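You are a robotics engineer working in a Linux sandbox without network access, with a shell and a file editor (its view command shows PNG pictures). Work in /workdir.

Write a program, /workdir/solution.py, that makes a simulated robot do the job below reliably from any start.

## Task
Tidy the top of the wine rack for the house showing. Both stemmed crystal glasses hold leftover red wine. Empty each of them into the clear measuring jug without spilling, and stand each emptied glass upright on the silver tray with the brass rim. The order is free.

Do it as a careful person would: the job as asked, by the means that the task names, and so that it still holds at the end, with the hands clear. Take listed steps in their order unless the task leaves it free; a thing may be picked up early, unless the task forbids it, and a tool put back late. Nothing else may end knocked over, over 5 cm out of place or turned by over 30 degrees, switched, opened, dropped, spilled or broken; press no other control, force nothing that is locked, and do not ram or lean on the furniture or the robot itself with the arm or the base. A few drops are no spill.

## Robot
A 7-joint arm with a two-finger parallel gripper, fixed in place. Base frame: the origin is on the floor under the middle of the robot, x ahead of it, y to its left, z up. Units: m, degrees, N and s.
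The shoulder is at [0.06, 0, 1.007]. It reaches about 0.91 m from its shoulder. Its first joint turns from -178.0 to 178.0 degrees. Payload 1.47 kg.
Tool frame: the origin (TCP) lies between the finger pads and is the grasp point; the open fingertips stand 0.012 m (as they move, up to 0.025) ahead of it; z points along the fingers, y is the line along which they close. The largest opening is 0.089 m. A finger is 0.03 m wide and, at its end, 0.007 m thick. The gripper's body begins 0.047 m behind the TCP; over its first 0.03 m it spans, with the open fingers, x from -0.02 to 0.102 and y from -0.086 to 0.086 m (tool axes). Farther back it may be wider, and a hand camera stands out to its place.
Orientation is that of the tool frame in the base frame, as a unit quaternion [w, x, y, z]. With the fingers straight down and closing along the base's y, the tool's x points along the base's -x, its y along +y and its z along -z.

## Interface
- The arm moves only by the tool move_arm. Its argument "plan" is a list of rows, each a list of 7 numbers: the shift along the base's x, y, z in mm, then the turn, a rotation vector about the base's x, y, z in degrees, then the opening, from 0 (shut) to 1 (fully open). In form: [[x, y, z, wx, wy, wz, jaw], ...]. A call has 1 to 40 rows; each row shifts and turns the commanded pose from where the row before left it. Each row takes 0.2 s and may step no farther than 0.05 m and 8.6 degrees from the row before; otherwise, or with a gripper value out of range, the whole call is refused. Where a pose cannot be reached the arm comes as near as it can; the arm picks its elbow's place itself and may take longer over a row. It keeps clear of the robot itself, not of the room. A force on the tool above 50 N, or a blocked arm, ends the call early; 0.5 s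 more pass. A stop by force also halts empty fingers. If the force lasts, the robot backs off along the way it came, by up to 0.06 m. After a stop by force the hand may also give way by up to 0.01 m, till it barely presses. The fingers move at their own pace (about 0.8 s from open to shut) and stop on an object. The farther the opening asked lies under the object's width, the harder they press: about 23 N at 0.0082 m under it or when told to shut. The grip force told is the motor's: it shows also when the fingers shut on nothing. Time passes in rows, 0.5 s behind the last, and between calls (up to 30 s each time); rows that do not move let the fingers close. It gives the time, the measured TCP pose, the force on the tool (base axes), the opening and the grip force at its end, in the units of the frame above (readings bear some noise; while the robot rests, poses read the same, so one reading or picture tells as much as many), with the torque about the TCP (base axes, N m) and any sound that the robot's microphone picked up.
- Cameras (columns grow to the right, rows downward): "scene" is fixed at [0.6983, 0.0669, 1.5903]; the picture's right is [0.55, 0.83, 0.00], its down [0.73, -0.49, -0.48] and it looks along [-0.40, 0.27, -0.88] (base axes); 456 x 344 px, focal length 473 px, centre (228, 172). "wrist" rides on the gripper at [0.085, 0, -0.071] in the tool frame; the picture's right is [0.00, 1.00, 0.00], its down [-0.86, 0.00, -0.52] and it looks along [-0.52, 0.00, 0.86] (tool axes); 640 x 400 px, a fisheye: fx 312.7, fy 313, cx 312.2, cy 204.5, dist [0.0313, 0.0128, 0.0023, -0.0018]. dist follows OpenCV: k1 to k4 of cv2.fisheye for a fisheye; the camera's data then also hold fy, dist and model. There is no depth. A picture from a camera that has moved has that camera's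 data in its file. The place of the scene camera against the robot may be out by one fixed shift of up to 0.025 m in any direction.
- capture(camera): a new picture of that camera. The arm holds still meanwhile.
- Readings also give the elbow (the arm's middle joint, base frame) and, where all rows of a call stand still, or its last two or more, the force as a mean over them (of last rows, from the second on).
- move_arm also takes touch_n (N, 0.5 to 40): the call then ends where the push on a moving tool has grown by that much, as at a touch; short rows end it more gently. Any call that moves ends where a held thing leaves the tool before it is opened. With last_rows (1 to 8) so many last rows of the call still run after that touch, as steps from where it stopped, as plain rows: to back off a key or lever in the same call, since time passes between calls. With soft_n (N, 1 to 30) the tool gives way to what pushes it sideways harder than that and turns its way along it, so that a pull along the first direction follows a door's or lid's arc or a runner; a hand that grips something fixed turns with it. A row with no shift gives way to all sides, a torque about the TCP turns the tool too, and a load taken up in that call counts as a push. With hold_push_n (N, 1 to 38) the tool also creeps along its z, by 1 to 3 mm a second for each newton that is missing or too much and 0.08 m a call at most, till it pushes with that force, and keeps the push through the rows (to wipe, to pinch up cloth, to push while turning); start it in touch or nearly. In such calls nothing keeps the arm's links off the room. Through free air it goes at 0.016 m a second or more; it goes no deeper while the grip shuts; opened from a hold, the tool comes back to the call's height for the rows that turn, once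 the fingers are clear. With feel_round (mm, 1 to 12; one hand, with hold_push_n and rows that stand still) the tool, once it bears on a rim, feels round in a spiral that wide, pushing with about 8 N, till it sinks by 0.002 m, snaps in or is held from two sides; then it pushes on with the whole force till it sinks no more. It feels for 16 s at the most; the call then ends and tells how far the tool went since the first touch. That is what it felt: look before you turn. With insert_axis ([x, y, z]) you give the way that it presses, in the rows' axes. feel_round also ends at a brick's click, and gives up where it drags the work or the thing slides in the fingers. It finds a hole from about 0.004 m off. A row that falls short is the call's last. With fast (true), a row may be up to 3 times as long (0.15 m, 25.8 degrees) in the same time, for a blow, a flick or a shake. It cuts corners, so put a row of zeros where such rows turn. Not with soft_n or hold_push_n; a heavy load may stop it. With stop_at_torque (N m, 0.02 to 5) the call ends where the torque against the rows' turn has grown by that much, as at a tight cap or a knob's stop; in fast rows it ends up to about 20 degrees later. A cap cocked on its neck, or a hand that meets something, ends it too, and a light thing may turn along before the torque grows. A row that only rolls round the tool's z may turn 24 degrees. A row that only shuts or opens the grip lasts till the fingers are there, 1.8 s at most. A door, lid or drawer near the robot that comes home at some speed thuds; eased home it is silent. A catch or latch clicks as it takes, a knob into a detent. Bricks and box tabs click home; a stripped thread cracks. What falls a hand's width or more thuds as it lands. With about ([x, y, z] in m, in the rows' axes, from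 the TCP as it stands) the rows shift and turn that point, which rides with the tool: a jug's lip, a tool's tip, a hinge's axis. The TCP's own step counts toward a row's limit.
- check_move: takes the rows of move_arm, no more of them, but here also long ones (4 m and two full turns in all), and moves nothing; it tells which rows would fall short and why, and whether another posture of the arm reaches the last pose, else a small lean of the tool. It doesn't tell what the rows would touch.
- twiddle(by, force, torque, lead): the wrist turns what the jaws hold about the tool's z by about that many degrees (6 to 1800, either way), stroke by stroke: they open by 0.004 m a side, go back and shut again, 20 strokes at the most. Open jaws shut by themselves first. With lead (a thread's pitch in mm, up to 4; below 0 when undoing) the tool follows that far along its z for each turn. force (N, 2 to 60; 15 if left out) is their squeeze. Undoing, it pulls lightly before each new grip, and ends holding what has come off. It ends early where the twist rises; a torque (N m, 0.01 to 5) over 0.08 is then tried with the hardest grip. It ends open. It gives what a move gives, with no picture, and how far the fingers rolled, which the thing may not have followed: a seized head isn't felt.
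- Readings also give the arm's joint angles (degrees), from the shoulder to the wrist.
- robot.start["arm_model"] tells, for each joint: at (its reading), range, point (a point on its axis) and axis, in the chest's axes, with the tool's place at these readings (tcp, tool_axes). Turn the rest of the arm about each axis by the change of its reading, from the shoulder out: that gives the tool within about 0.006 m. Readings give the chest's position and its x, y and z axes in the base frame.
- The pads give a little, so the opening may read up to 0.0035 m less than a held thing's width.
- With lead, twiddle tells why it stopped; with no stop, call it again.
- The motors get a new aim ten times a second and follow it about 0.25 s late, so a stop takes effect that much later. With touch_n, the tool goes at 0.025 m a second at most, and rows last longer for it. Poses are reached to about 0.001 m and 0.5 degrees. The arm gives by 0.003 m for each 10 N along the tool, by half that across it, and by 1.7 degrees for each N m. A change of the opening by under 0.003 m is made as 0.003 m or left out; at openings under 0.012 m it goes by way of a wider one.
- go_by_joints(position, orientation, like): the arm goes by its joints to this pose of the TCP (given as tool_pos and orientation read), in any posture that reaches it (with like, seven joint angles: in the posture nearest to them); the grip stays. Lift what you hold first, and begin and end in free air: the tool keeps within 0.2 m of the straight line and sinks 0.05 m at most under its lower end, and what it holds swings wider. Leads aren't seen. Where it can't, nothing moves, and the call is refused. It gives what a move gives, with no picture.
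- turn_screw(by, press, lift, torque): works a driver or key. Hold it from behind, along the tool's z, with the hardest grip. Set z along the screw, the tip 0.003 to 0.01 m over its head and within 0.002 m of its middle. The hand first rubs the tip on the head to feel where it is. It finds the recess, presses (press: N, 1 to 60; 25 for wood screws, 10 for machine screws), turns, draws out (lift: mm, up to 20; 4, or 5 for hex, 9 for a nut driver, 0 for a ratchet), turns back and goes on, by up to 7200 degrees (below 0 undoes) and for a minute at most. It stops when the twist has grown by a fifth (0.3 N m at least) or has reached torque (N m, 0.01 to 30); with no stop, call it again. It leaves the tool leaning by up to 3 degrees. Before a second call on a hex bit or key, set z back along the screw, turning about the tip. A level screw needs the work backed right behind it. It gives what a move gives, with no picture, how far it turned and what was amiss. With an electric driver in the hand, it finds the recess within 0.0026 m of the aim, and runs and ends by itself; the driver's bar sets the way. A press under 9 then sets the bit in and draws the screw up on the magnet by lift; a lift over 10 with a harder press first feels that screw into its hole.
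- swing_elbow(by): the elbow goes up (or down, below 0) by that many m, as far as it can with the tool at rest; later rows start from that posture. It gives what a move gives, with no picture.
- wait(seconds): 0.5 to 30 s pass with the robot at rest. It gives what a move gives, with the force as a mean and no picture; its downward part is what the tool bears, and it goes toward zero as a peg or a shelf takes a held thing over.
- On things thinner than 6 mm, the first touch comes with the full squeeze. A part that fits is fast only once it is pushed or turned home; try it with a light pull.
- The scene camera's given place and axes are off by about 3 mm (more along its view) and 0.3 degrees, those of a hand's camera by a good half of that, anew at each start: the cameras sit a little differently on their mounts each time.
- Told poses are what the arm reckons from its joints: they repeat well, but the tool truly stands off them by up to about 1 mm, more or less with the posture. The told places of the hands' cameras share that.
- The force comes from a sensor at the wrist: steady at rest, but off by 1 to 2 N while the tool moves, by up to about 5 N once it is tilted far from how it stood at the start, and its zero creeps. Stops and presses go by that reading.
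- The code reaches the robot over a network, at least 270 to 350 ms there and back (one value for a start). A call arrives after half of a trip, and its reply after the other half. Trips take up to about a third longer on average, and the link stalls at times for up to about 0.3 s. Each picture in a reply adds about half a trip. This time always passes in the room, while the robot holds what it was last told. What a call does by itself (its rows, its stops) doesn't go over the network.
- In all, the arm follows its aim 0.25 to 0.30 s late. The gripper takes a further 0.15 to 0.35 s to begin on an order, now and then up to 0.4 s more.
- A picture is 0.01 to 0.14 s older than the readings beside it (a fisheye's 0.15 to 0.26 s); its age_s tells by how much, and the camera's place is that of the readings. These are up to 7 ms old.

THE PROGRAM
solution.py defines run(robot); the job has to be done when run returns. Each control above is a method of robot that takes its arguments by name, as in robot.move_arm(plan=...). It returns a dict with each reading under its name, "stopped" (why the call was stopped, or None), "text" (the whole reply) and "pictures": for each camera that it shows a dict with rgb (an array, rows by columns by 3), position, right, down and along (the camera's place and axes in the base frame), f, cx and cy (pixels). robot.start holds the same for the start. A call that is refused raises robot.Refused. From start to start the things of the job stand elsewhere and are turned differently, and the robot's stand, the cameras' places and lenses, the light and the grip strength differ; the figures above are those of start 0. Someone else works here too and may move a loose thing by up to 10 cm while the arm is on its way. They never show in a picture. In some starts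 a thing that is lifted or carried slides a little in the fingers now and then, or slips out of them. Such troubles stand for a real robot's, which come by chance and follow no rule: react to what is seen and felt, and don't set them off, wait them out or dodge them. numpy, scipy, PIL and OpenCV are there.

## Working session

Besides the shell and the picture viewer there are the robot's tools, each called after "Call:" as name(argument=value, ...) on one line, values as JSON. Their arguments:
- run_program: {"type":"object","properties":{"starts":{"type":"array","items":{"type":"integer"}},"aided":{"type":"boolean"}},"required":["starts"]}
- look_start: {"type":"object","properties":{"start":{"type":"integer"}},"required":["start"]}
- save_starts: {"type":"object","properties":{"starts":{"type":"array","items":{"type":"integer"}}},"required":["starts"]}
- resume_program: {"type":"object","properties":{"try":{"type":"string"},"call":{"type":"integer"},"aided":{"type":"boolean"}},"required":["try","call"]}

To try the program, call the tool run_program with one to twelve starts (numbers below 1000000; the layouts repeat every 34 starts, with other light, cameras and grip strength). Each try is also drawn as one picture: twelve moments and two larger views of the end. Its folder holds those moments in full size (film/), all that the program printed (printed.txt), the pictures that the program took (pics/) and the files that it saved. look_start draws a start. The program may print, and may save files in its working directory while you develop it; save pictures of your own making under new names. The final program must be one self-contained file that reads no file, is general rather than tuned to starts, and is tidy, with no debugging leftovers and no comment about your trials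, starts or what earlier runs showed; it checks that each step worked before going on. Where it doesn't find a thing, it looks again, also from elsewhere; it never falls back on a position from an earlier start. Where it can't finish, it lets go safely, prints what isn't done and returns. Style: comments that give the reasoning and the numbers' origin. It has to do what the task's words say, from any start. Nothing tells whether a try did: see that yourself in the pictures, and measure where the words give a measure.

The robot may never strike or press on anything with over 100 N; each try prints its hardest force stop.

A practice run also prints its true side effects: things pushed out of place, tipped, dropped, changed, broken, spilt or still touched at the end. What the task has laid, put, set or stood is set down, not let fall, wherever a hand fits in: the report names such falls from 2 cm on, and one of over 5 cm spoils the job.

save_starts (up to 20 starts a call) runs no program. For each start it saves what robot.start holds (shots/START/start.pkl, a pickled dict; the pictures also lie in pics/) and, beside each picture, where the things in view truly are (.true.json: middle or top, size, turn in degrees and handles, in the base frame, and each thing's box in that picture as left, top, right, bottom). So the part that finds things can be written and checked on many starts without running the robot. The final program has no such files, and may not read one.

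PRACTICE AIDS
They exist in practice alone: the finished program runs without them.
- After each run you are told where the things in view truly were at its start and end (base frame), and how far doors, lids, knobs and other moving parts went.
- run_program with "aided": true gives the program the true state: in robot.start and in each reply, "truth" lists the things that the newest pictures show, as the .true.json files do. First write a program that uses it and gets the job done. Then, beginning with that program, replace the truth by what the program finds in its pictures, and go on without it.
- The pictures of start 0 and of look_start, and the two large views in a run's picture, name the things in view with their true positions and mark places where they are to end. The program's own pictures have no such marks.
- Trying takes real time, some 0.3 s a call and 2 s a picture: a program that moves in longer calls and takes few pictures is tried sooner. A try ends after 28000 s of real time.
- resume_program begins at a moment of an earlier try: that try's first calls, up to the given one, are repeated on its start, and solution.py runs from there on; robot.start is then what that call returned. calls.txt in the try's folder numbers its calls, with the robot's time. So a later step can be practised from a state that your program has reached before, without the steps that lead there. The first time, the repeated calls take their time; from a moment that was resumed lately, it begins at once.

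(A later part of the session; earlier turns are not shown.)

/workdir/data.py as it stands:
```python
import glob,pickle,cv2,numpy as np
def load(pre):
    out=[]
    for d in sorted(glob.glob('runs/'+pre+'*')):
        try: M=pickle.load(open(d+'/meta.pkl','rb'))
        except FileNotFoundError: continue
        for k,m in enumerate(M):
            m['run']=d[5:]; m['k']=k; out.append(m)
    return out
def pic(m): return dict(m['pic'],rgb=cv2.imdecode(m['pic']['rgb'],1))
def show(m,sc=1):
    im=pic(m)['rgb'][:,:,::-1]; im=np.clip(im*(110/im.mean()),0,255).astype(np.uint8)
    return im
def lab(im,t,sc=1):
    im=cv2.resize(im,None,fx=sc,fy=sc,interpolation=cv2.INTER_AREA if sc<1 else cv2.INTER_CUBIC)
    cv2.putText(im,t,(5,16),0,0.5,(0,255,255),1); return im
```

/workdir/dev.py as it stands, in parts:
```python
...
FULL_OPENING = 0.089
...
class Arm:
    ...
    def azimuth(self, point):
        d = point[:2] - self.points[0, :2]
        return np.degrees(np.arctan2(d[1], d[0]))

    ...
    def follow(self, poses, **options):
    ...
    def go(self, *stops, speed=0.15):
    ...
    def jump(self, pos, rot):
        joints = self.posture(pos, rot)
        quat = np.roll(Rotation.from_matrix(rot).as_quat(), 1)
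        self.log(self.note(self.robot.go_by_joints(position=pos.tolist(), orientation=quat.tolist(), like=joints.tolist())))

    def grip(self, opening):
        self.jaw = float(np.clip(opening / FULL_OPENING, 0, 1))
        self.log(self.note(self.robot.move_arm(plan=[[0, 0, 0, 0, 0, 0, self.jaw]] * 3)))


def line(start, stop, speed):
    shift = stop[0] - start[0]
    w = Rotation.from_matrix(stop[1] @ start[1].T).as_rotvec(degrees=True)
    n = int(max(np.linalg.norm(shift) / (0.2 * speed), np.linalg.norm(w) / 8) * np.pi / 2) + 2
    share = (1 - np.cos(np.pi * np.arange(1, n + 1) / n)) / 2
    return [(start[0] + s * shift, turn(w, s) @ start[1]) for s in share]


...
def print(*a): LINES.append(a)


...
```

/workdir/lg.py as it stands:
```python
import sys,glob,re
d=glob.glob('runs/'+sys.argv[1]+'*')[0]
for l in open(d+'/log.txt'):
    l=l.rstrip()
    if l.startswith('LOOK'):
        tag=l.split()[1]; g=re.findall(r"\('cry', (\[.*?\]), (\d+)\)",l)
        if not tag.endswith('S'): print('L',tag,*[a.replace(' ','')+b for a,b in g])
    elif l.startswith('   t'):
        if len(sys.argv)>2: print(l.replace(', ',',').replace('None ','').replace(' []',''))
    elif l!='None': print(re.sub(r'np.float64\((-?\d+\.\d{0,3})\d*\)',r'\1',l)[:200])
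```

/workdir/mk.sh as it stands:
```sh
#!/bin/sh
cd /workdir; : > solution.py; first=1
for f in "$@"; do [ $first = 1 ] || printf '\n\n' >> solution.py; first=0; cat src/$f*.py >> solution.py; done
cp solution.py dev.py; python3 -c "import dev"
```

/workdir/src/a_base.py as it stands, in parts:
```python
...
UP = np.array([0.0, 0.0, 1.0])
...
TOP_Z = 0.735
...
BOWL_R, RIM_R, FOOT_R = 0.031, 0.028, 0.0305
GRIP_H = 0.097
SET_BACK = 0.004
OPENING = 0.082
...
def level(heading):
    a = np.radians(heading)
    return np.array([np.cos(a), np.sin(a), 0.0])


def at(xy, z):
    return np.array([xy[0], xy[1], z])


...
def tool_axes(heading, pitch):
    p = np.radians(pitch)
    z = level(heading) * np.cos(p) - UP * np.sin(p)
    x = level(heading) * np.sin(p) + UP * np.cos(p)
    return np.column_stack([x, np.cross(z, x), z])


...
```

```bash
cd /workdir && python3 lg.py 009_start2 v | head -70; echo ------; python3 lg.py 009_start3 v | tail -22; for s in 1 4 5 6 8 9 11 13 15 16; do echo == $s; python3 lg.py 009_start$s/ 2>/dev/null | grep -i -E "moved|trouble|touch|short" | cut -c1-150; done
```

```text
   t6.9 [0.3419,0.2422,1.116] [34.9,-43.2,0.6,139.7,12.0,55.6,-23.8] [0.2,0.5,-0.3] [-0.05,0.02,-0.01] 0.0888 0.0
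L A [0.47,0.152,0.804]0 [0.451,0.239,0.804]0
rack 0.026162950903902287 0.5692209588551708 135.0 0.1432814598083496 tray [0.35  0.439 0.   ] 135.0 0.3443030118942261
   t11.7 [0.5121,0.1643,1.0361] [44.7,-9.6,-34.0,120.4,26.3,59.3,-81.3] [0.4,0.5,0.2] [-0.1,0.05,0.02] 0.0888 0.1
L B [0.47,0.152,0.804]0 [0.451,0.239,0.804]0
grasps [(0.437, 105.353, 25, 0.050470755485134015), None]
   t16.4 [0.4789,0.1187,0.916] [29.9,25.9,-46.7,116.3,64.7,102.2,-148.4] [0.2,1.4,1.0] [-0.23,-0.02,0.09] 0.0821 0.0
L hover [0.47,0.152,0.804]0 [0.451,0.239,0.804]0
   t20.5 [0.4714,0.1476,0.8324] [30.8,35.7,-42.6,118.6,72.0,98.0,-156.5] [0.6,1.6,0.7] [-0.2,0.01,0.14] 0.0821 0.0
L around [0.47,0.152,0.804]0 [0.451,0.239,0.804]0
   t23.0 [0.4718,0.1477,0.8328] [30.7,35.6,-42.5,118.7,72.2,98.0,-156.5] [0.7,1.3,0.9] [-0.2,0.0,0.1] 0.0584 28.1 [('mean force',[0.57,1.4,1.06])]
ease [-0.00574025  0.01385819  0.        ]
   t27.7 [0.4653,0.162,0.8714] [34.1,27.5,-43.8,121.8,69.9,95.5,-151.8] [0.4,1.8,-1.0] [-0.24,-0.01,0.11] 0.0584 28.1
L raised [0.464,0.166,0.842]1 [0.451,0.239,0.804]0
   t31.4 [0.465,0.1618,1.0025] [38.5,9.8,-48.1,119.0,61.3,97.4,-134.5] [0.4,1.5,-1.2] [-0.2,-0.01,0.11] 0.0584 27.8
L lifted [0.463,0.166,0.974]0 [0.451,0.239,0.804]0
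pour 70.1854779780361 0.07300000000000004 [(25, 151), (32, 127), (40, 73), (48, 70), (55, 67), (62, 61), (70, 58), (78, 55), (85, 52), (92, 49), (100, 46), (108, 43), (115, 40)]
   t36.9 [0.5045,0.313,1.0054] [51.1,0.1,-31.6,127.0,78.9,52.5,-88.4] [0.7,1.3,-2.1] [-0.08,0.04,0.07] 0.0573 25.0
L prepour [0.494,0.318,0.981]25 [0.451,0.239,0.804]0
   t46.2 [0.5486,0.3103,0.9647] [28.1,42.0,-28.7,90.9,87.6,110.6,-23.8] [-0.2,1.9,-0.5] [-0.18,-0.08,0.08] 0.0557 26.6
   t48.0 stopped in row 5: the held thing left the tool; the commanded pose is now the measured one [0.556,0.3091,0.9641] [26.1,46.0,-27.9,87.8,91.4,114.9,-14.4] [-0.4,1.7,1.1] [-0.18,-0.07,0.05] 0.0071 3.0 [('stopped in row 5','the held thing left the tool; the commanded pose is now the measured one')]
stopped in row 5: the held thing left the tool; the commanded pose is now the measured one
L poured [0.607,0.298,0.808]180 [0.451,0.239,0.804]0
   t56.2 [0.5039,0.3138,1.0015] [55.8,-4.7,-30.7,133.8,95.7,38.7,-122.5] [0.7,1.1,0.1] [-0.1,0.06,0.03] 0.0 22.5
L emptied [0.607,0.298,0.808]180 [0.451,0.239,0.804]0
place (0.060, -0.055) 149.75823348136294 0.0376007102742193
   t61.0 [0.2725,0.4399,1.0012] [62.5,17.7,-27.3,107.3,63.1,97.8,-132.2] [-0.3,1.8,1.5] [-0.22,-0.21,0.19] 0.0 22.6
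L overtray [0.607,0.298,0.808]180 [0.451,0.239,0.804]0
   t63.9 [0.272,0.4403,0.8723] [61.1,31.3,-25.1,109.7,67.4,92.6,-145.7] [-0.2,1.9,1.0] [-0.19,-0.14,0.21] 0.0 22.6
L lowtray [0.607,0.298,0.808]180 [0.451,0.239,0.804]0
   t69.2 [0.2718,0.4405,0.8278] [61.1,36.9,-24.6,108.9,69.4,91.0,-149.7] [-0.3,1.5,1.6] [-0.22,-0.22,0.16] 0.0 23.0
   t71.7 [0.2717,0.4405,0.8279] [61.2,36.9,-24.7,108.9,69.4,90.9,-149.7] [-0.2,1.6,1.3] [-0.2,-0.17,0.19] 0.0821 0.1 [('mean force',[-0.25,1.43,1.59])]
   t74.5 [0.2717,0.4409,0.9125] [62.9,26.5,-27.2,109.8,65.9,94.0,-141.4] [-0.3,1.9,1.6] [-0.23,-0.2,0.21] 0.0821 0.1
L left [0.607,0.298,0.808]180 [0.451,0.239,0.804]0
   t77.5 [0.2722,0.441,1.0308] [61.6,15.8,-26.4,104.9,62.4,99.6,-128.4] [-0.5,1.9,1.3] [-0.21,-0.19,0.19] 0.0821 0.1
   t80.5 [0.3479,0.234,1.1158] [33.4,-43.0,0.0,139.4,13.0,56.2,-26.2] [0.6,0.4,-0.4] [-0.04,0.06,0.02] 0.0821 0.0
L A [0.607,0.298,0.808]180 [0.451,0.239,0.804]0
rack 0.02616295090390228 0.5663925317304246 135.0 0.1552223563194275 tray [0.35  0.439 0.   ] 135.0 0.34407880902290344
   t85.2 [0.5105,0.1624,1.0366] [43.0,-10.0,-32.7,120.8,26.6,59.4,-81.7] [0.3,1.1,0.0] [-0.15,0.05,0.01] 0.0888 0.1
L B [0.607,0.298,0.808]180 [0.451,0.239,0.804]0
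grasps [None, (1.361, 61.446, 25, 0.019546341473041177)]
   t89.6 [0.4343,0.2081,0.9164] [71.3,-24.6,-55.6,155.9,107.2,27.4,-149.6] [0.5,0.9,-0.3] [-0.05,0.01,0.01] 0.0821 0.1
L hover [0.607,0.298,0.808]180 [0.451,0.239,0.804]0
   t93.7 [0.4489,0.2358,0.8319] [77.8,13.7,-61.2,153.0,126.2,60.5,-154.1] [0.6,0.9,-0.2] [-0.05,0.03,0.01] 0.0821 0.0
L around [0.607,0.298,0.808]180 [0.451,0.239,0.804]0
   t96.8 [0.4491,0.2356,0.8322] [77.8,13.6,-61.2,153.0,126.2,60.5,-154.0] [0.9,0.9,-0.3] [-0.04,0.04,0.0] 0.0584 28.2 [('mean force',[0.79,0.9,-0.27])]
ease [0. 0. 0.]
   t100.9 [0.4489,0.2357,0.872] [79.9,-2.9,-63.0,152.5,119.5,45.2,-154.1] [0.2,0.8,-2.4] [-0.01,-0.02,-0.02] 0.0584 27.5
L raised [0.607,0.298,0.808]180 [0.45,0.24,0.844]0
   t104.6 [0.449,0.2358,1.0023] [75.4,-35.6,-46.6,151.0,91.6,11.1,-126.2] [0.6,1.0,-2.5] [-0.01,0.0,-0.01] 0.0584 27.1
L lifted [0.607,0.298,0.808]180 [0.45,0.24,0.974]0
pour 70.05847312695252 0.07300000000000004 [(25, 151), (32, 127), (40, 73), (48, 70), (55, 67), (62, 61), (70, 58), (78, 55), (85, 52), (92, 49), (100, 46), (108, 43), (115, 40)]
   t109.2 [0.5048,0.312,1.0061] [85.8,-0.2,-66.4,127.2,79.0,52.4,-88.7] [0.6,1.3,-1.7] [-0.13,0.03,0.05] 0.0584 27.2
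L prepour [0.607,0.298,0.808]180 [0.493,0.317,0.98]25
   t118.7 [0.5499,0.3093,0.9645] [37.4,46.9,-42.9,91.1,96.1,118.3,-23.3] [0.2,2.0,0.0] [-0.25,-0.11,0.15] 0.0584 27.5
   t121.9 [0.5572,0.308,0.9634] [33.3,49.9,-39.3,87.5,98.4,121.2,-13.9] [0.1,2.4,0.0] [-0.22,-0.12,0.16] 0.0584 27.0 [('mean force',[-0.02,2.22,-0.06])]
L poured [0.607,0.298,0.808]180 [0.531,0.314,0.975]115
   t130.1 [0.5041,0.3124,1.0018] [93.6,-10.9,-65.8,133.8,92.4,31.5,-123.6] [0.5,1.1,-1.0] [-0.15,0.05,0.02] 0.0568 24.0
L emptied [0.607,0.298,0.808]180 [0.505,0.319,0.978]1
place (0.060, np.float64(-3.955802212540822e-18)) 127.79034017986467 0.05222729575636901
   t134.4 [0.3107,0.4783,1.0018] [92.7,19.6,-59.5,115.0,81.9,87.7,-126.0] [0.0,2.0,0.3] [-0.32,-0.15,0.16] 0.0568 24.1
L overtray [0.607,0.298,0.808]180 [0.305,0.483,0.978]1
   t137.4 [0.3103,0.479,0.8717] [85.2,35.9,-51.4,117.2,92.9,90.3,-140.4] [-0.3,1.7,0.2] [-0.29,-0.18,0.11] 0.0568 23.8
L lowtray [0.607,0.298,0.808]180 [0.305,0.483,0.849]1
   t142.8 stopped in row 20: the force on the tool changed by as much as was asked; the commanded pose now lies on the row's line,as far along as the tool got [0.3102,0.4785,0.8321] [82.6,41.6,-48.6,116.1,96.0,91.6,-144.5] [0.0,1.7,1.4] [-0.21,-0.18,0.09] 0.0568 23.6 [('stopped in row 20',"the force on the tool changed by as much as was asked; the commanded pose now lies on the row's line,as far along as the tool got")]
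stopped in row 20: the force on the tool changed by as much as was asked; the commanded pose now lies on the row's line, as far along as the tool got
   t144.9 [0.3095,0.4778,0.8319] [82.7,41.5,-48.6,116.3,96.0,91.6,-144.6] [-0.3,1.7,1.2] [-0.24,-0.13,0.11] 0.0823 0.1 [('mean force',[-0.16,1.71,1.18])]
   t147.7 [0.3097,0.4782,0.9168] [87.7,29.8,-54.3,117.3,88.8,89.4,-136.2] [-0.3,2.0,1.2] [-0.26,-0.12,0.13] 0.0823 0.0
L left [0.607,0.298,0.808]180 [0.305,0.483,0.808]0
   t150.4 [0.3095,0.4777,1.0304] [95.3,16.5,-61.9,113.7,79.6,87.4,-122.1] [0.3,1.7,1.0] [-0.22,-0.07,0.17] 0.0823 0.0
------
L hover [0.57,0.194,0.804]0 [0.551,0.281,0.804]0
   t21.9 [0.5701,0.1896,0.8315] [11.2,34.1,-14.4,110.8,78.5,77.2,-143.2] [-0.2,-0.1,0.1] [-0.01,-0.02,-0.02] 0.0819 0.1
L around [0.57,0.194,0.804]0 [0.551,0.281,0.804]0
   t24.6 [0.5702,0.1896,0.832] [11.2,34.1,-14.4,110.8,78.5,77.2,-143.2] [-0.2,-0.2,0.2] [-0.02,-0.05,-0.01] 0.058 25.5 [('mean force',[-0.22,-0.16,0.26])]
ease [6.123234e-19 1.000000e-02 0.000000e+00]
   t29.1 [0.5703,0.2005,0.8718] [12.2,28.8,-14.2,111.9,77.1,76.8,-138.7] [-0.3,-0.1,-1.6] [-0.04,-0.03,-0.04] 0.0577 24.2
L raised [0.571,0.206,0.844]1 [0.551,0.281,0.804]0
   t33.1 [0.5707,0.1995,1.0027] [12.1,15.2,-14.7,109.9,70.7,80.4,-123.7] [-0.1,-0.1,-1.6] [-0.03,-0.02,-0.03] 0.0577 24.0
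L lifted [0.571,0.205,0.975]1 [0.551,0.281,0.804]0
pour 59.10813621339031 0.07300000000000004 [(25, 151), (32, 127), (40, 73), (48, 70), (55, 67), (62, 61), (70, 58), (78, 55), (85, 52), (92, 49), (100, 46), (108, 43), (115, 40)]
   t39.2 [0.6053,0.3718,1.0051] [31.2,16.2,-5.9,107.9,85.8,40.0,-81.7] [-0.2,-0.1,-1.6] [-0.03,-0.03,-0.03] 0.0577 24.3
L prepour [0.598,0.38,0.98]25 [0.551,0.281,0.804]0
   t48.8 [0.6485,0.3608,0.965] [12.3,49.8,-2.0,73.0,84.8,88.1,-13.3] [-0.2,0.0,-1.3] [-0.04,-0.04,-0.04] 0.0564 22.0
   t52.1 [0.6551,0.3583,0.9637] [10.1,54.2,0.0,68.9,86.9,91.4,-4.2] [-0.2,-0.2,-1.3] [-0.04,-0.03,-0.05] 0.0564 21.9 [('mean force',[-0.21,-0.16,-1.32])]
L poured [0.635,0.371,0.973]115 [0.551,0.281,0.804]0
   t60.4 [0.605,0.3726,1.0019] [32.4,14.1,-1.7,111.7,106.3,26.7,-120.3] [0.1,-0.2,-1.2] [-0.02,0.02,0.02] 0.0564 21.8
L emptied [0.61,0.377,0.977]1 [0.551,0.281,0.804]0
place (0.059, -0.055) 114.811017214532 0.0461496233692204
   t65.1 [0.3576,0.5043,1.002] [35.5,12.3,6.5,114.3,76.8,61.6,-119.7] [0.1,-0.1,-1.4] [-0.02,-0.01,0.0] 0.0411 23.1
L overtray [0.353,0.517,0.993]8 [0.551,0.281,0.804]0
   t66.8 stopped in row 1: the held thing left the tool; the commanded pose is now the measured one [0.3581,0.5045,0.998] [39.2,12.7,2.5,114.4,77.9,62.2,-120.5] [0.0,0.0,-1.2] [-0.06,-0.04,-0.01] 0.0096 12.4 [('stopped in row 1','the held thing left the tool; the commanded pose is now the measured one')]
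TROUBLE a move was cut short: stopped in row 1: the held thing left the tool; the commanded pose is now the measured one
== 1
== 4
== 5
== 6
== 8
== 9
== 11
== 13
== 15
== 16
```

```bash
cd /workdir && cat > t7.py <<'E'
import sys,numpy as np
from data import *
for pre in sys.argv[1:]:
    D=load(pre); runs=sorted({m['run'] for m in D})
    for r in runs:
        print(r)
        s=''
        for m in D:
            if m['run']==r and m['tag'] in('around','raised','lifted','prepour','poured','emptied','overtray','lowtray'):
                g=[t for t in m['truth'] if 'glass' in t['name']]
                if not g: s+=' ?';continue
                t=min(g,key=lambda t:np.linalg.norm(np.array(t['centre'])-m['pos']))
                d=m['rot'].T@(np.array(t['centre'])-m['pos'])*1000
                if m['tag']=='around': s+='\n  '
                s+=' %s %.1f (%.0f %.0f %.0f)'%(m['tag'][:3],m['width']*1000,*d)
        print(s)
E
python3 t7.py 006 008 009; python3 -c "
from data import *
D=load('009_start1')
print(D[0]['truth'])"; ls runs/009_start3 runs/009_start3/film; cat runs/009_start3/printed.txt | head
```

```text
006_start2

   aro 88.8 (-39 -0 18) rai 60.0 (-39 -0 19) lif 60.0 (-40 0 20) pre 60.0 (-41 -0 20) pou 60.0 (-42 0 20) emp 60.0 (-40 -0 19) ove 59.1 (-40 0 20) low 58.9 (-42 3 20)
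   aro 88.3 (-39 -0 18) rai 59.1 (-39 -1 19) lif 59.1 (-40 -0 19) pre 59.1 (-39 -0 20) pou 59.1 (-21 8 41) emp 59.1 (-21 6 41) ove 58.4 (-21 5 40) low 58.4 (-26 4 39)
008_start0

   aro 82.1 (-24 -0 16) rai 58.3 (-24 -0 15) lif 58.0 (-24 -0 15) pre 58.0 (-24 -1 15) pou 58.0 (-24 -0 16) emp 58.0 (-23 -1 16) ove 58.0 (-23 1 15) low 58.0 (-23 -0 16)
   aro 82.1 (-23 -0 15) rai 59.6 (-28 2 16) lif 59.6 (-28 1 17) pre 59.6 (-28 1 17) pou 59.6 (-28 0 17) emp 58.9 (-26 1 17) ove 58.0 (-24 1 18) low 58.0 (-25 0 18)
008_start10

   aro 81.9 (-24 -0 15) rai 57.7 (-23 0 15) lif 55.9 (-19 -0 13) pre 55.9 (-19 1 13) pou 55.9 (-18 0 13) emp 55.9 (-19 1 13) ove 55.9 (-19 -0 13) low 55.9 (-18 0 13)
   aro 81.9 (-24 -0 16) rai 58.5 (-24 -0 16) lif 58.5 (-24 0 16) pre 58.5 (-23 0 16) pou 57.2 (-20 1 17) emp 56.4 (-19 2 18) ove 56.4 (-19 1 17) low 55.9 (-18 -0 18)
008_start12

   aro 82.0 (-24 -0 15) rai 58.4 (-24 -0 15) lif 58.4 (-24 0 16) pre 58.0 (-24 -1 16) pou 58.0 (-25 -1 17) emp 58.0 (-23 -1 16) ove 58.0 (-24 -1 16) low 58.0 (-25 -0 16)
   aro 82.0 (-24 -1 15) rai 58.0 (-25 0 15) lif 58.0 (-24 1 16) pre 58.0 (-24 -1 16) pou 58.0 (-25 -1 16) emp 58.0 (-23 -0 16) ove 58.0 (-24 -0 15) low 58.0 (-24 0 15)
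008_start14

   aro 81.9 (-24 0 16) rai 58.4 (-24 0 16) lif 58.4 (-24 -0 16) pre 58.4 (-24 -0 17) pou 58.4 (-24 1 16) emp 58.4 (-23 0 16) ove 58.4 (-24 1 16) low 58.4 (-23 0 17)
   aro 81.5 (-23 0 16) rai 58.4 (-23 0 15) lif 58.4 (-23 -0 15) pre 58.4 (-24 0 15) pou 58.4 (-24 -0 16) emp 58.4 (-23 1 15) ove 58.4 (-23 0 16) low 58.4 (-23 -1 16)
008_start2

   aro 82.1 (-23 0 16) rai 58.0 (-24 0 15)
008_start7

   aro 82.1 (-23 -0 16) rai 58.9 (-25 -0 17) lif 58.9 (-24 -0 16) pre 58.9 (-24 -1 17) pou 58.9 (-24 -0 17) emp 58.3 (-23 -0 17) ove 58.3 (-24 0 16) low 58.3 (-24 0 17)
   aro 81.5 (-24 0 17) rai 58.3 (-24 0 17) lif 58.3 (-24 0 16) pre 58.3 (-24 1 16) pou 58.3 (-24 -0 15) emp 58.3 (-23 1 17) ove 58.3 (-24 -0 16) low 58.3 (-24 0 17)
009_start1

   aro 82.1 (-25 0 15) rai 59.2 (-37 0 20) lif 59.2 (-38 -1 21) pre 59.2 (-37 0 20) pou 58.8 (-38 2 22) emp 58.8 (-37 6 22) ove 58.8 (-36 6 22) low 58.8 (-37 6 23)
   aro 82.1 (-23 -0 15) rai 58.5 (-24 -0 15) lif 59.6 (-28 1 17) pre 58.8 (-26 0 18) pou 58.8 (-25 0 18) emp 57.3 (-23 0 19) ove 57.3 (-23 0 18) low 57.3 (-22 0 18)
009_start11

   aro 81.9 (-24 0 16) rai 58.0 (-24 0 16) lif 58.0 (-24 0 16) pre 58.0 (-24 0 16) pou 58.0 (-24 -0 17) emp 56.1 (-18 0 15) ove 56.1 (-18 1 15) low 56.1 (-18 1 14)
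   aro 81.9 (-24 -1 16) rai 58.4 (-24 0 17) lif 58.4 (-24 -0 17) pre 58.4 (-24 -0 17) pou 58.4 (-24 0 17) emp 58.4 (-24 0 17) ove 58.4 (-24 0 17) low 58.4 (-23 -0 18)
009_start13

   aro 81.9 (-25 -0 16) rai 58.5 (-25 0 16) lif 58.5 (-24 -1 16) pre 58.5 (-24 -0 17) pou 58.5 (-23 -0 17) emp 58.5 (-24 0 16) ove 58.5 (-25 0 16) low 58.5 (-25 0 16)
   aro 81.6 (-24 0 16) rai 58.5 (-24 0 15) lif 58.5 (-24 0 15) pre 58.5 (-23 -0 15) pou 58.5 (-24 0 16) emp 58.5 (-24 0 16) ove 58.5 (-24 1 16) low 58.5 (-24 1 16)
009_start15

   aro 82.0 (-24 -0 15) rai 57.7 (-24 0 16) lif 57.7 (-24 0 16) pre 57.7 (-25 1 16) pou 57.7 (-24 0 16) emp 57.7 (-24 1 16) ove 57.7 (-24 0 16) low 57.7 (-24 -0 16)
   aro 82.0 (-23 -0 15) rai 58.5 (-23 0 16) lif 58.5 (-23 -1 15) pre 58.5 (-23 -0 16) pou 58.5 (-23 0 16) emp 58.5 (-23 -0 16) ove 58.5 (-23 1 16) low 58.5 (-23 -0 15)
009_start16

   aro 81.9 (-24 0 15) rai 58.5 (-24 0 16) lif 58.5 (-25 -0 16) pre 58.5 (-24 -0 16) pou 58.5 (-23 0 16) emp 58.5 (-24 -1 17) ove 58.5 (-23 0 17) low 58.5 (-23 -0 16)
   aro 81.9 (-25 -0 15) rai 58.5 (-25 -0 16) lif 58.5 (-25 -1 15) pre 58.5 (-25 1 16) pou 58.5 (-24 -1 16) emp 58.5 (-25 -0 16) ove 58.5 (-24 -0 16) low 58.5 (-25 0 16)
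009_start2

   aro 82.1 (-24 -0 16) rai 58.4 (-25 -0 16) lif 58.4 (-24 -1 16) pre 57.3 (-22 -1 15) pou 7.1 (113 117 -26) emp 0.0 (-216 -23 4) ove 0.0 (-286 -85 -149) low 0.0 (-169 -84 -204)
   aro 82.1 (-24 0 15) rai 58.4 (-24 -1 16) lif 58.4 (-24 -1 16) pre 58.4 (-24 -1 16) pou 58.4 (-25 -0 16) emp 56.8 (-19 -1 16) ove 56.8 (-19 -2 16) low 56.8 (-18 -2 15)
009_start3

   aro 81.9 (-23 0 16) rai 57.7 (-23 1 17) lif 57.7 (-23 0 17) pre 57.7 (-22 1 17) pou 56.4 (-19 -0 17) emp 56.4 (-20 2 16) ove 41.1 (-2 1 16)
009_start4

   aro 81.9 (-23 -0 15) rai 58.0 (-24 -0 15) lif 58.0 (-24 0 15) pre 58.0 (-24 -1 15) pou 58.0 (-24 -1 15) emp 57.5 (-24 -0 15) ove 57.5 (-24 0 15) low 57.5 (-23 -0 15)
   aro 81.9 (-24 0 16) rai 58.8 (-24 0 16) lif 58.8 (-24 -0 16) pre 58.8 (-24 -1 16) pou 58.8 (-25 -1 16) emp 58.8 (-24 0 16) ove 58.8 (-23 0 16) low 58.8 (-24 0 16)
009_start5

   aro 81.9 (-24 0 15) rai 58.5 (-23 0 15) lif 58.5 (-24 -0 16) pre 58.5 (-23 1 15) pou 57.3 (-19 -0 16) emp 56.9 (-19 1 16) ove 56.9 (-19 0 16) low 56.2 (-18 1 17)
   aro 81.5 (-24 -0 16) rai 58.1 (-24 0 16) lif 58.1 (-24 1 16) pre 58.1 (-24 0 16) pou 58.1 (-23 -0 15) emp 57.7 (-23 1 16) ove 57.7 (-23 1 16) low 57.7 (-23 0 17)
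009_start6

   aro 81.9 (-23 0 16) rai 58.4 (-23 -0 16) lif 58.4 (-24 -0 17) pre 58.4 (-23 -0 16) pou 58.4 (-24 -0 16) emp 58.4 (-23 0 16) ove 58.4 (-24 -0 17) low 58.4 (-23 1 17)
   aro 81.9 (-24 0 15) rai 58.4 (-24 0 16) lif 58.4 (-24 -0 16) pre 57.0 (-19 -0 16) pou 57.0 (-19 -0 16) emp 57.0 (-19 -0 16) ove 57.0 (-19 -0 16) low 57.0 (-19 -0 17)
009_start8

   aro 82.0 (-24 -1 16) rai 57.6 (-23 -0 15) lif 57.6 (-24 -0 16) pre 57.6 (-23 0 16) pou 57.6 (-23 0 15) emp 57.6 (-23 0 16) ove 57.6 (-22 0 16) low 57.6 (-24 0 16)
   aro 82.0 (-24 0 15) rai 58.4 (-24 -0 15) lif 58.4 (-24 -0 16) pre 58.4 (-24 -0 15) pou 58.4 (-24 -0 15) emp 58.4 (-24 -0 16) ove 58.4 (-24 1 16) low 58.4 (-24 1 16)
009_start9

   aro 82.0 (-24 0 15) rai 58.3 (-24 0 15) lif 58.3 (-24 -0 15) pre 58.3 (-24 -0 16) pou 58.3 (-24 0 15) emp 58.3 (-23 -0 15) ove 58.3 (-24 0 16) low 58.3 (-23 0 16)
   aro 81.6 (-24 -0 15) rai 57.6 (-24 1 15) lif 57.6 (-24 -0 15) pre 57.6 (-24 -0 15) pou 57.6 (-24 -1 15) emp 57.6 (-24 0 15) ove 57.6 (-24 -0 16) low 57.6 (-24 0 16)
[{'name': 'crystal wine glass', 'centre': [0.516, 0.153, 0.804], 'size': [0.062, 0.062, 0.138], 'yaw': 135.0, 'tilt': 0, 'foot_top_z': [0.735, 0.873]}, {'name': 'measuring jug', 'centre': [0.57, 0.314, 0.807], 'size': [0.173, 0.12, 0.145], 'yaw': -135.0, 'tilt': 0, 'foot_top_z': [0.735, 0.88], 'handles': [[0.513, 0.257, 0.815]]}, {'name': 'brass-rimmed tray', 'top': [0.337, 0.448, 0.74], 'size': [0.3, 0.26], 'yaw': 135.0}, {'name': 'crystal wine glass', 'centre': [0.438, 0.252, 0.804], 'size': [0.062, 0.062, 0.138], 'yaw': 152.0, 'tilt': 0, 'foot_top_z': [0.735, 0.873]}]
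runs/009_start3:
calls.txt
film
film.png
log.txt
meta.pkl
pics
printed.txt
solution.py

runs/009_start3/film:
00_0s.png
01_7s.png
02_9s.png
03_18s.png
04_25s.png
05_33s.png
06_33s.png
07_39s.png
08_49s.png
09_60s.png
10_65s.png
11_67s.png
```

```bash
cd /workdir && sed -i 's/^GRIP_H = 0.097/GRIP_H = 0.107/' src/a_base.py && ./mk.sh a_ b_ d_ e_ f_
```

```text
(no output)
```

Call:
run_program(starts=[0,1,2,3,5,10,11,6], aided=true)

```text
start 0: the program ran to its end; ended at 160 s after 65 calls; force stops 0; side effects: none; picture: runs/010_start0/film.png
truly, at the start (base frame, m): crystal wine glass middle [0.461, 0.232, 0.804], turned 135.0 degrees; measuring jug middle [0.581, 0.373, 0.807], turned -47.0 degrees; brass-rimmed tray top [0.341, 0.515, 0.74], turned 135.0 degrees; crystal wine glass middle [0.442, 0.319, 0.804], turned 152.0 degrees
truly, at the end (base frame, m): crystal wine glass middle [0.334, 0.597, 0.808], turned 144.0 degrees; measuring jug middle [0.581, 0.373, 0.807], turned -47.0 degrees; brass-rimmed tray top [0.341, 0.515, 0.74], turned 135.0 degrees; crystal wine glass middle [0.298, 0.479, 0.808], turned 171.0 degrees

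start 1: the program ran to its end; ended at 155 s after 65 calls; force stops 0; side effects: none; picture: runs/010_start1/film.png
truly, at the start (base frame, m): crystal wine glass middle [0.516, 0.153, 0.804], turned 135.0 degrees; measuring jug middle [0.57, 0.314, 0.807], turned -135.0 degrees; brass-rimmed tray top [0.337, 0.448, 0.74], turned 135.0 degrees; crystal wine glass middle [0.438, 0.252, 0.804], turned 152.0 degrees
truly, at the end (base frame, m): crystal wine glass middle [0.287, 0.427, 0.808], turned 166.0 degrees; measuring jug middle [0.571, 0.314, 0.807], turned -136.0 degrees; brass-rimmed tray top [0.337, 0.448, 0.74], turned 135.0 degrees; crystal wine glass middle [0.415, 0.448, 0.808], turned -179.0 degrees

start 2: the program ran to its end; ended at 156 s after 65 calls; force stops 0; side effects: none; picture: runs/010_start2/film.png
truly, at the start (base frame, m): crystal wine glass middle [0.47, 0.152, 0.804], turned 135.0 degrees; measuring jug middle [0.584, 0.301, 0.807], turned -135.0 degrees; brass-rimmed tray top [0.35, 0.435, 0.74], turned 135.0 degrees; crystal wine glass middle [0.451, 0.239, 0.804], turned 152.0 degrees
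truly, at the end (base frame, m): crystal wine glass middle [0.269, 0.442, 0.808], turned 178.0 degrees; measuring jug middle [0.584, 0.301, 0.807], turned -135.0 degrees; crystal wine glass middle [0.4, 0.396, 0.808], turned -161.0 degrees; brass-rimmed tray middle [0.35, 0.435, 0.75], turned 135.0 degrees

start 3: the program ran to its end; ended at 164 s after 65 calls; force stops 0; side effects: none; picture: runs/010_start3/film.png
truly, at the start (base frame, m): crystal wine glass middle [0.57, 0.194, 0.804], turned 135.0 degrees; measuring jug middle [0.683, 0.343, 0.807], turned -135.0 degrees; brass-rimmed tray top [0.441, 0.499, 0.74], turned -46.0 degrees; crystal wine glass middle [0.551, 0.281, 0.804], turned 152.0 degrees
truly, at the end (base frame, m): crystal wine glass middle [0.395, 0.547, 0.808], turned 170.0 degrees; measuring jug middle [0.683, 0.343, 0.807], turned -135.0 degrees; brass-rimmed tray top [0.441, 0.499, 0.74], turned -46.0 degrees; crystal wine glass middle [0.446, 0.426, 0.808], turned -179.0 degrees

start 5: the program ran to its end; ended at 160 s after 67 calls; force stops 0; side effects: none; picture: runs/010_start5/film.png
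truly, at the start (base frame, m): crystal wine glass middle [0.53, 0.093, 0.804], turned 135.0 degrees; measuring jug middle [0.667, 0.248, 0.807], turned -145.0 degrees; brass-rimmed tray top [0.409, 0.375, 0.74], turned 135.0 degrees; crystal wine glass middle [0.511, 0.18, 0.804], turned 152.0 degrees
truly, at the end (base frame, m): crystal wine glass middle [0.414, 0.465, 0.808], turned 144.0 degrees; measuring jug middle [0.672, 0.25, 0.807], turned -148.0 degrees; brass-rimmed tray top [0.409, 0.375, 0.74], turned 135.0 degrees; crystal wine glass middle [0.365, 0.352, 0.808], turned 173.0 degrees; brass-rimmed tray middle [0.409, 0.375, 0.75], turned 135.0 degrees

start 10: the program ran to its end; ended at 160 s after 65 calls; force stops 0; side effects: none; picture: runs/010_start10/film.png
truly, at the start (base frame, m): crystal wine glass middle [0.566, 0.22, 0.804], turned -32.0 degrees; measuring jug middle [0.647, 0.349, 0.807], turned -71.0 degrees; brass-rimmed tray top [0.404, 0.489, 0.74], turned 135.0 degrees; crystal wine glass middle [0.449, 0.233, 0.804], turned -131.0 degrees
truly, at the end (base frame, m): crystal wine glass middle [0.326, 0.499, 0.808], turned -5.0 degrees; measuring jug middle [0.647, 0.349, 0.807], turned -71.0 degrees; brass-rimmed tray top [0.404, 0.489, 0.74], turned 135.0 degrees; crystal wine glass middle [0.406, 0.41, 0.808], turned -140.0 degrees

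start 11: the program ran to its end; ended at 29 s after 13 calls; force stops 0; side effects: spilled 3 ml or g; something was spilt; picture: runs/010_start11/film.png
truly, at the start (base frame, m): crystal wine glass middle [0.499, 0.194, 0.804], turned 135.0 degrees; measuring jug middle [0.612, 0.343, 0.807], turned -135.0 degrees; brass-rimmed tray top [0.378, 0.477, 0.74], turned 135.0 degrees; crystal wine glass middle [0.479, 0.281, 0.804], turned 152.0 degrees
truly, at the end (base frame, m): crystal wine glass middle [0.507, 0.225, 0.804], turned 132.0 degrees; measuring jug middle [0.612, 0.343, 0.807], turned -135.0 degrees; brass-rimmed tray top [0.378, 0.477, 0.74], turned 135.0 degrees; crystal wine glass middle [0.479, 0.281, 0.804], turned 152.0 degrees; brass-rimmed tray middle [0.378, 0.477, 0.75], turned 135.0 degrees

start 6: the program ran to its end; ended at 154 s after 65 calls; force stops 0; side effects: none; picture: runs/010_start6/film.png
truly, at the start (base frame, m): crystal wine glass middle [0.497, 0.125, 0.804], turned 135.0 degrees; measuring jug middle [0.611, 0.274, 0.807], turned -135.0 degrees; brass-rimmed tray top [0.377, 0.408, 0.74], turned 135.0 degrees; crystal wine glass middle [0.478, 0.212, 0.804], turned 152.0 degrees
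truly, at the end (base frame, m): crystal wine glass middle [0.373, 0.492, 0.808], turned 151.0 degrees; measuring jug middle [0.611, 0.274, 0.807], turned -135.0 degrees; brass-rimmed tray top [0.377, 0.408, 0.74], turned 135.0 degrees; crystal wine glass middle [0.337, 0.372, 0.808], turned -151.0 degrees; brass-rimmed tray middle [0.377, 0.408, 0.75], turned 135.0 degrees
```

```bash
cd /workdir && python3 t7.py 010; python3 lg.py 010_start11 v; python3 lg.py 010_start5 v | head -50
```

```text
010_start0

   aro 82.1 (-33 -1 20) rai 59.9 (-33 0 20) lif 59.2 (-34 0 20) pre 59.2 (-33 -0 21) pou 59.2 (-34 -1 20) emp 59.2 (-32 0 20) ove 59.2 (-32 -0 21) low 59.2 (-33 0 21)
   aro 82.1 (-33 0 19) rai 60.5 (-33 1 19) lif 60.5 (-33 -0 20) pre 60.5 (-33 -0 19) pou 60.5 (-33 -1 19) emp 60.5 (-32 1 20) ove 60.5 (-32 1 19) low 60.5 (-32 1 19)
010_start1

   aro 82.1 (-33 0 19) rai 59.2 (-59 -0 33) lif 59.2 (-62 -1 35) pre 58.8 (-65 -3 22) pou 59.2 (-66 -3 22) emp 59.2 (-65 -3 22) ove 59.2 (-66 -3 21) low 59.2 (-65 -3 22)
   aro 81.8 (-33 -0 19) rai 60.3 (-33 0 20) lif 60.3 (-33 0 20) pre 60.3 (-33 -1 20) pou 60.3 (-33 -0 20) emp 60.3 (-32 -1 20) ove 59.9 (-34 -1 19) low 59.9 (-33 -1 19)
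010_start10

   aro 81.9 (-33 -0 20) rai 59.5 (-34 0 20) lif 59.5 (-33 0 20) pre 59.5 (-33 0 21) pou 59.5 (-33 1 20) emp 58.8 (-35 3 22) ove 58.8 (-35 5 22) low 58.8 (-36 5 23)
   aro 81.9 (-33 -0 20) rai 60.3 (-34 0 20) lif 60.3 (-34 0 19) pre 60.1 (-35 1 20) pou 59.3 (-34 -0 20) emp 59.3 (-34 0 20) ove 59.3 (-34 0 19) low 59.3 (-34 -0 20)
010_start11

   aro 81.9 (-33 0 20) rai 59.2 (-33 -1 22)
010_start2

   aro 82.1 (-33 -1 20) rai 60.5 (-33 -0 20) lif 60.5 (-33 -0 19) pre 59.1 (-35 -1 19) pou 59.1 (-36 -1 20) emp 59.1 (-34 -1 20) ove 59.1 (-34 -1 20) low 59.1 (-33 -0 20)
   aro 81.7 (-33 0 20) rai 60.5 (-33 -0 20) lif 60.0 (-35 2 20) pre 60.0 (-36 1 21) pou 60.0 (-35 2 20) emp 60.0 (-34 2 20) ove 60.0 (-34 2 21) low 59.6 (-35 4 20)
010_start3

   aro 81.9 (-33 1 20) rai 60.1 (-33 1 20) lif 60.1 (-33 1 20) pre 60.1 (-32 0 20) pou 60.1 (-32 0 19) emp 60.1 (-32 1 20) ove 60.1 (-34 1 19) low 59.5 (-33 -0 20)
   aro 81.9 (-33 0 20) rai 60.3 (-32 1 19) lif 60.3 (-33 1 19) pre 60.3 (-33 0 20) pou 59.5 (-31 1 21) emp 58.8 (-30 2 22) ove 58.8 (-33 4 22) low 58.8 (-33 5 22)
010_start5

   aro 81.9 (-33 -0 19) rai 60.5 (-34 0 20) lif 60.5 (-33 0 20) pre 60.5 (-32 0 20) pou 60.5 (-33 -1 19) emp 60.5 (-32 1 20) ove 60.5 (-31 2 20) low 60.5 (-33 3 20)
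   aro 81.5 (-33 0 20) rai 59.7 (-55 -0 35) lif 59.7 (-55 -1 35) pre 59.7 (-55 -1 35) pre 59.7 (-55 -0 35) pou 59.7 (-54 -1 35) emp 59.3 (-53 1 37) ove 59.3 (-54 1 37) low 59.3 (-54 1 38)
010_start6

   aro 81.9 (-33 0 20) rai 60.5 (-33 1 20) lif 60.5 (-34 1 20) pre 59.5 (-34 -1 20) pou 59.5 (-34 0 20) emp 59.5 (-33 1 20) ove 59.5 (-35 0 20) low 59.5 (-34 0 20)
   aro 81.9 (-33 -1 20) rai 60.9 (-50 0 29) lif 59.8 (-52 1 29) pre 59.8 (-52 1 29) pou 59.8 (-52 1 29) emp 59.8 (-52 1 29) ove 59.8 (-52 1 29) low 59.8 (-51 1 30)
   t5.7 [0.3657,0.2637,1.1159] [35.2,-36.4,1.1,135.7,12.1,52.7,-23.4] [-0.4,-0.2,0.1] [0.02,-0.05,-0.03] 0.0888 0.1
L A [0.499,0.194,0.804]0 [0.479,0.281,0.804]0
rack 0.02828427124746191 0.6109402589451771 135.5 0.1375505030155182 tray [0.376 0.48  0.   ] 135.0 0.33434411883354187
   t10.6 [0.5427,0.1958,1.0361] [40.5,-0.8,-28.8,112.5,31.8,61.0,-83.1] [-0.3,-0.1,-0.1] [0.02,-0.04,-0.03] 0.0888 0.1
L B [0.499,0.194,0.804]0 [0.479,0.281,0.804]0
grasps [(0.077, 108.814, 25, 0.048387005298741965), None]
   t15.2 [0.51,0.1611,0.9264] [22.3,26.9,-32.7,108.3,64.6,99.4,-142.5] [-0.6,0.3,-0.3] [0.02,-0.02,-0.06] 0.0819 0.0
L hover [0.499,0.194,0.804]0 [0.479,0.281,0.804]0
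   t19.6 [0.5003,0.1898,0.8424] [24.0,34.9,-29.6,111.1,69.9,93.3,-150.0] [-0.5,0.3,0.0] [-0.01,-0.03,-0.05] 0.0819 0.1
L around [0.499,0.194,0.804]0 [0.479,0.281,0.804]0
   t22.3 [0.5003,0.1897,0.8427] [24.0,34.9,-29.6,111.1,70.0,93.3,-150.1] [-0.5,0.3,0.1] [-0.03,-0.05,-0.05] 0.0592 27.8 [('mean force',[-0.61,0.27,0.07])]
ease [-0.00191342  0.0046194   0.        ]
   t26.6 [0.4983,0.1949,0.8825] [26.3,29.6,-31.7,112.3,68.6,94.2,-146.1] [-0.3,0.0,-1.8] [0.0,-0.02,-0.05] 0.0592 27.4
L raised [0.496,0.2,0.843]0 [0.479,0.281,0.804]0
   t29.1 stopped in row 6: the held thing left the tool; the commanded pose is now the measured one [0.4983,0.1952,0.9456] [26.9,21.9,-32.4,111.8,65.6,95.8,-138.7] [-0.9,0.1,0.4] [-0.01,-0.04,-0.12] 0.0483 0.8 [('stopped in row 6','the held thing left the tool; the commanded pose is now the measured one')]
TROUBLE a move was cut short: stopped in row 6: the held thing left the tool; the commanded pose is now the measured one
   t5.5 [0.414,0.1441,1.1156] [11.4,-36.8,0.0,134.2,22.9,62.2,-50.5] [0.6,0.4,0.9] [-0.11,0.14,0.02] 0.0889 0.1
L A [0.53,0.093,0.804]0 [0.511,0.18,0.804]0
rack -0.07566042558696051 0.5635641046056783 135.5 0.13518206775188446 tray [0.41  0.379 0.   ] 135.0 0.34491589665412903
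   t10.4 [0.5823,0.0894,1.0364] [13.7,5.6,-16.7,104.0,33.7,70.4,-95.1] [0.1,0.7,0.7] [-0.15,0.03,-0.01] 0.0889 0.1
L B [0.53,0.093,0.804]0 [0.511,0.18,0.804]0
grasps [(0.082, 96.216, 25, 0.04801037082206298), None]
   t14.8 [0.5331,0.0586,0.9268] [-2.5,23.9,-18.2,109.3,60.6,94.3,-140.4] [1.0,1.6,0.2] [-0.12,0.09,0.15] 0.0819 0.0
L hover [0.53,0.093,0.804]0 [0.511,0.18,0.804]0
   t19.1 [0.5306,0.0892,0.8418] [0.1,32.3,-16.3,111.5,65.0,87.6,-148.2] [0.9,1.5,0.2] [-0.13,0.09,0.15] 0.0819 0.1
L around [0.53,0.093,0.804]0 [0.511,0.18,0.804]0
   t22.1 [0.5303,0.0891,0.8422] [0.1,32.2,-16.3,111.5,64.9,87.6,-148.2] [0.7,1.4,0.3] [-0.13,0.08,0.17] 0.0605 27.8 [('mean force',[0.62,1.48,0.43])]
ease [0.005 0.    0.   ]
   t26.5 [0.5354,0.0893,0.8817] [0.1,27.7,-16.4,111.4,63.9,89.0,-143.7] [0.9,1.6,-1.8] [-0.09,0.11,0.14] 0.0605 27.6
L raised [0.535,0.093,0.843]0 [0.511,0.18,0.804]0
   t30.4 [0.5354,0.089,1.0128] [-0.6,15.1,-16.6,107.5,60.3,96.3,-129.6] [1.1,1.3,-1.9] [-0.06,0.12,0.17] 0.0605 27.8
L lifted [0.535,0.093,0.975]0 [0.511,0.18,0.804]0
pour 62.47628775452747 0.06400000000000003 [(25, 151), (32, 127), (40, 67), (48, 64), (55, 58), (62, 55), (70, 55), (78, 52), (85, 52), (92, 49), (100, 49), (108, 46), (115, 46)]
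   t36.4 [0.5943,0.2698,1.0145] [15.8,9.2,-3.5,114.9,77.6,53.4,-85.3] [1.0,0.9,-1.0] [-0.17,0.12,0.1] 0.0605 28.4
L prepour [0.581,0.277,0.98]25 [0.511,0.18,0.804]0
   t45.8 [0.6432,0.2591,0.9654] [2.2,50.0,-1.8,72.5,77.4,99.5,-14.5] [1.7,1.7,-2.2] [0.08,0.06,0.31] 0.0605 27.2
   t49.0 [0.6492,0.2571,0.9651] [1.9,54.1,-2.6,68.7,81.2,103.5,-5.6] [2.0,1.8,-2.3] [0.13,0.06,0.35] 0.0605 27.7 [('mean force',[2.04,1.8,-2.29])]
L poured [0.616,0.268,0.981]115 [0.511,0.18,0.804]0
   t57.3 [0.5935,0.2699,1.0122] [18.5,4.7,-1.8,122.6,94.5,41.0,-118.9] [1.3,0.7,0.1] [-0.21,0.2,0.13] 0.0605 27.3
L emptied [0.597,0.274,0.975]3 [0.511,0.18,0.804]0
place (0.060, 0.054) 118.04448025559066 0.03993866889337005
   t61.8 [0.4077,0.4569,1.0127] [25.5,15.3,7.5,108.4,69.2,71.6,-119.1] [1.2,1.9,-2.4] [-0.01,0.17,0.26] 0.0605 27.6
L overtray [0.407,0.462,0.976]2 [0.511,0.18,0.804]0
   t64.8 [0.4083,0.4565,0.8813] [28.4,28.2,5.1,110.6,74.6,66.4,-134.4] [1.0,1.8,-2.2] [-0.02,0.16,0.23] 0.0605 27.3
L lowtray [0.409,0.462,0.843]4 [0.511,0.18,0.804]0
   t69.4 stopped in row 16: the force on the tool changed by as much as was asked; the commanded pose now lies on the row's line,as far along as the tool got [0.4084,0.4569,0.8509] [28.0,32.5,5.6,109.4,75.2,66.0,-137.6] [1.0,2.1,-0.7] [-0.01,0.18,0.24] 0.0601 26.3 [('stopped in row 16',"the force on the tool changed by as much as was asked; the commanded pose now lies on the row's line,as far along as the tool got")]
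stopped in row 16: the force on the tool changed by as much as was asked; the commanded pose now lies on the row's line, as far along as the tool got
   t71.3 [0.4083,0.4569,0.8509] [28.0,32.5,5.6,109.4,75.2,66.0,-137.6] [1.0,1.8,-1.0] [0.01,0.17,0.24] 0.0815 0.0 [('mean force',[1.06,1.92,-0.96])]
   t74.2 [0.4087,0.4572,0.9361] [27.4,22.5,5.9,110.1,71.9,68.6,-128.2] [1.0,1.8,-1.2] [0.03,0.19,0.23] 0.0815 0.1
L left [0.414,0.465,0.808]0 [0.511,0.18,0.804]0
   t76.8 [0.4088,0.4563,1.0296] [26.5,14.1,6.1,107.4,68.9,72.7,-117.1] [1.0,1.9,-1.1] [0.02,0.17,0.23] 0.0815 0.0
   t79.2 [0.4171,0.1576,1.1157] [14.2,-35.7,-0.2,133.7,22.1,60.4,-48.7] [0.2,0.4,0.9] [-0.12,0.11,-0.01] 0.0811 0.0
L A [0.414,0.465,0.808]0 [0.511,0.18,0.804]0
rack -0.0756604255869605 0.5663925317304245 135.5 0.14784565567970276 tray [0.41  0.379 0.   ] 135.0 0.3199923038482666
   t84.0 [0.5844,0.0913,1.0365] [15.3,6.1,-18.1,103.4,33.5,70.5,-94.5] [0.3,0.7,0.4] [-0.14,0.06,0.01] 0.0885 0.1
L B [0.414,0.465,0.808]0 [0.511,0.18,0.804]0
grasps [(0.042, 101.779, 25, 0.023618036636832308)]
   t88.5 [0.5185,0.1459,0.9262] [5.4,21.7,-15.0,112.6,62.6,90.1,-139.1] [1.0,1.9,0.0] [-0.1,0.1,0.19] 0.0815 0.1
L hover [0.414,0.465,0.808]0 [0.511,0.18,0.804]0
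   t92.8 [0.5113,0.1759,0.8425] [8.6,29.9,-13.5,115.0,67.8,83.0,-147.3] [0.9,1.6,-0.2] [-0.07,0.11,0.17] 0.0815 0.0
L around [0.414,0.465,0.808]0 [0.511,0.18,0.804]0
   t95.7 [0.5114,0.1759,0.8427] [8.7,29.8,-13.5,115.1,67.8,83.0,-147.2] [0.7,1.5,-0.3] [-0.05,0.1,0.18] 0.0593 27.7 [('mean force',[0.83,1.56,-0.13])]
ease [0. 0. 0.]
   t99.8 [0.5121,0.1761,0.8821] [8.8,24.8,-13.8,115.5,65.9,84.4,-142.5] [0.8,1.7,-2.1] [-0.05,0.1,0.16] 0.0597 27.9
L raised [0.414,0.465,0.808]0 [0.51,0.184,0.817]1
   t103.7 [0.5119,0.1762,1.0128] [8.1,11.4,-13.9,112.5,62.1,90.7,-128.3] [1.0,1.7,-2.3] [-0.06,0.11,0.18] 0.0597 28.1
```

```bash
cd /workdir && cat > src/x_test.py <<'E'
import pickle
LINES = []
def print(*a): LINES.append(a)
H = HHH
ASK = AAA
def run(robot):
    arm = Arm(robot)
    arm.log = lambda o: None
    def glass(o, near):
        g = [t for t in o['truth'] if 'glass' in t['name']]
        return min(g, key=lambda t: np.linalg.norm(np.array(t['centre']) - near)) if g else None
    def rep(tag):
        o = arm.last
        t = glass(o, arm.pos)
        d = (np.array(t['centre']) - arm.pos) * 1000
        print(tag, 't%.1f z%.3f w%.1f F%.1f fz%.1f' % (o['t'], arm.pos[2], o['width'] * 1000, o['grasp_force'], o['ft_force'][2]), 'rel %.0f %.0f %.0f' % (d @ level(heading), d @ level(heading + 90), d[2]), 'tilt', t['tilt'], o['stopped'] and o['stopped'][:60])
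    try:
        rot = tool_axes(60, 60)
        arm.jump(np.array([0.4, 0.2, 1.12]), rot)
        o = robot.capture(camera='wrist')
        g = [np.array(t['centre']) for t in o['truth'] if 'glass' in t['name']]
        c = min(g, key=lambda c: c @ level(135))
        heading = arm.azimuth(c) + 80
        rot = tool_axes(heading, 25)
        for rep_ in range(3):
            pos = at(c, TOP_Z + H) - SET_BACK * level(heading)
            arm.jaw = OPENING / FULL_OPENING
            arm.go((pos + 0.12 * UP, rot)); arm.go((pos, rot), speed=0.08)
            robot.capture(camera='wrist')
            arm.grip(ASK); rep('grip')
            for k in range(1, 9):
                arm.follow(line((arm.pos, rot), (pos + 0.02 * k * UP, rot), 0.05)); rep('lift')
            for k in range(8):
                arm.follow(line((arm.pos, rot), (pos + 0.16 * UP + 0.05 * (k % 2 == 0) * level(heading), rot), 0.05)); rep('carry')
            arm.go((pos + 0.03 * UP, rot)); rep('down')
            arm.follow([(pos + (0.03 - 0.002 * k) * UP, rot) for k in range(1, 25)], touch_n=3); rep('set')
            arm.grip(OPENING)
            c = np.array(glass(robot.capture(camera='wrist'), arm.pos)['centre'])
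    except Trouble as e:
        print('TROUBLE', e)
    finally:
        open('log.txt', 'w').write('\n'.join(' '.join(map(str, l)) for l in LINES))
E
sed 's/HHH/0.095/; s/AAA/0.049/' src/x_test.py > src/y_test.py; ./mk.sh a_ d_ y_
```

```text
(no output)
```

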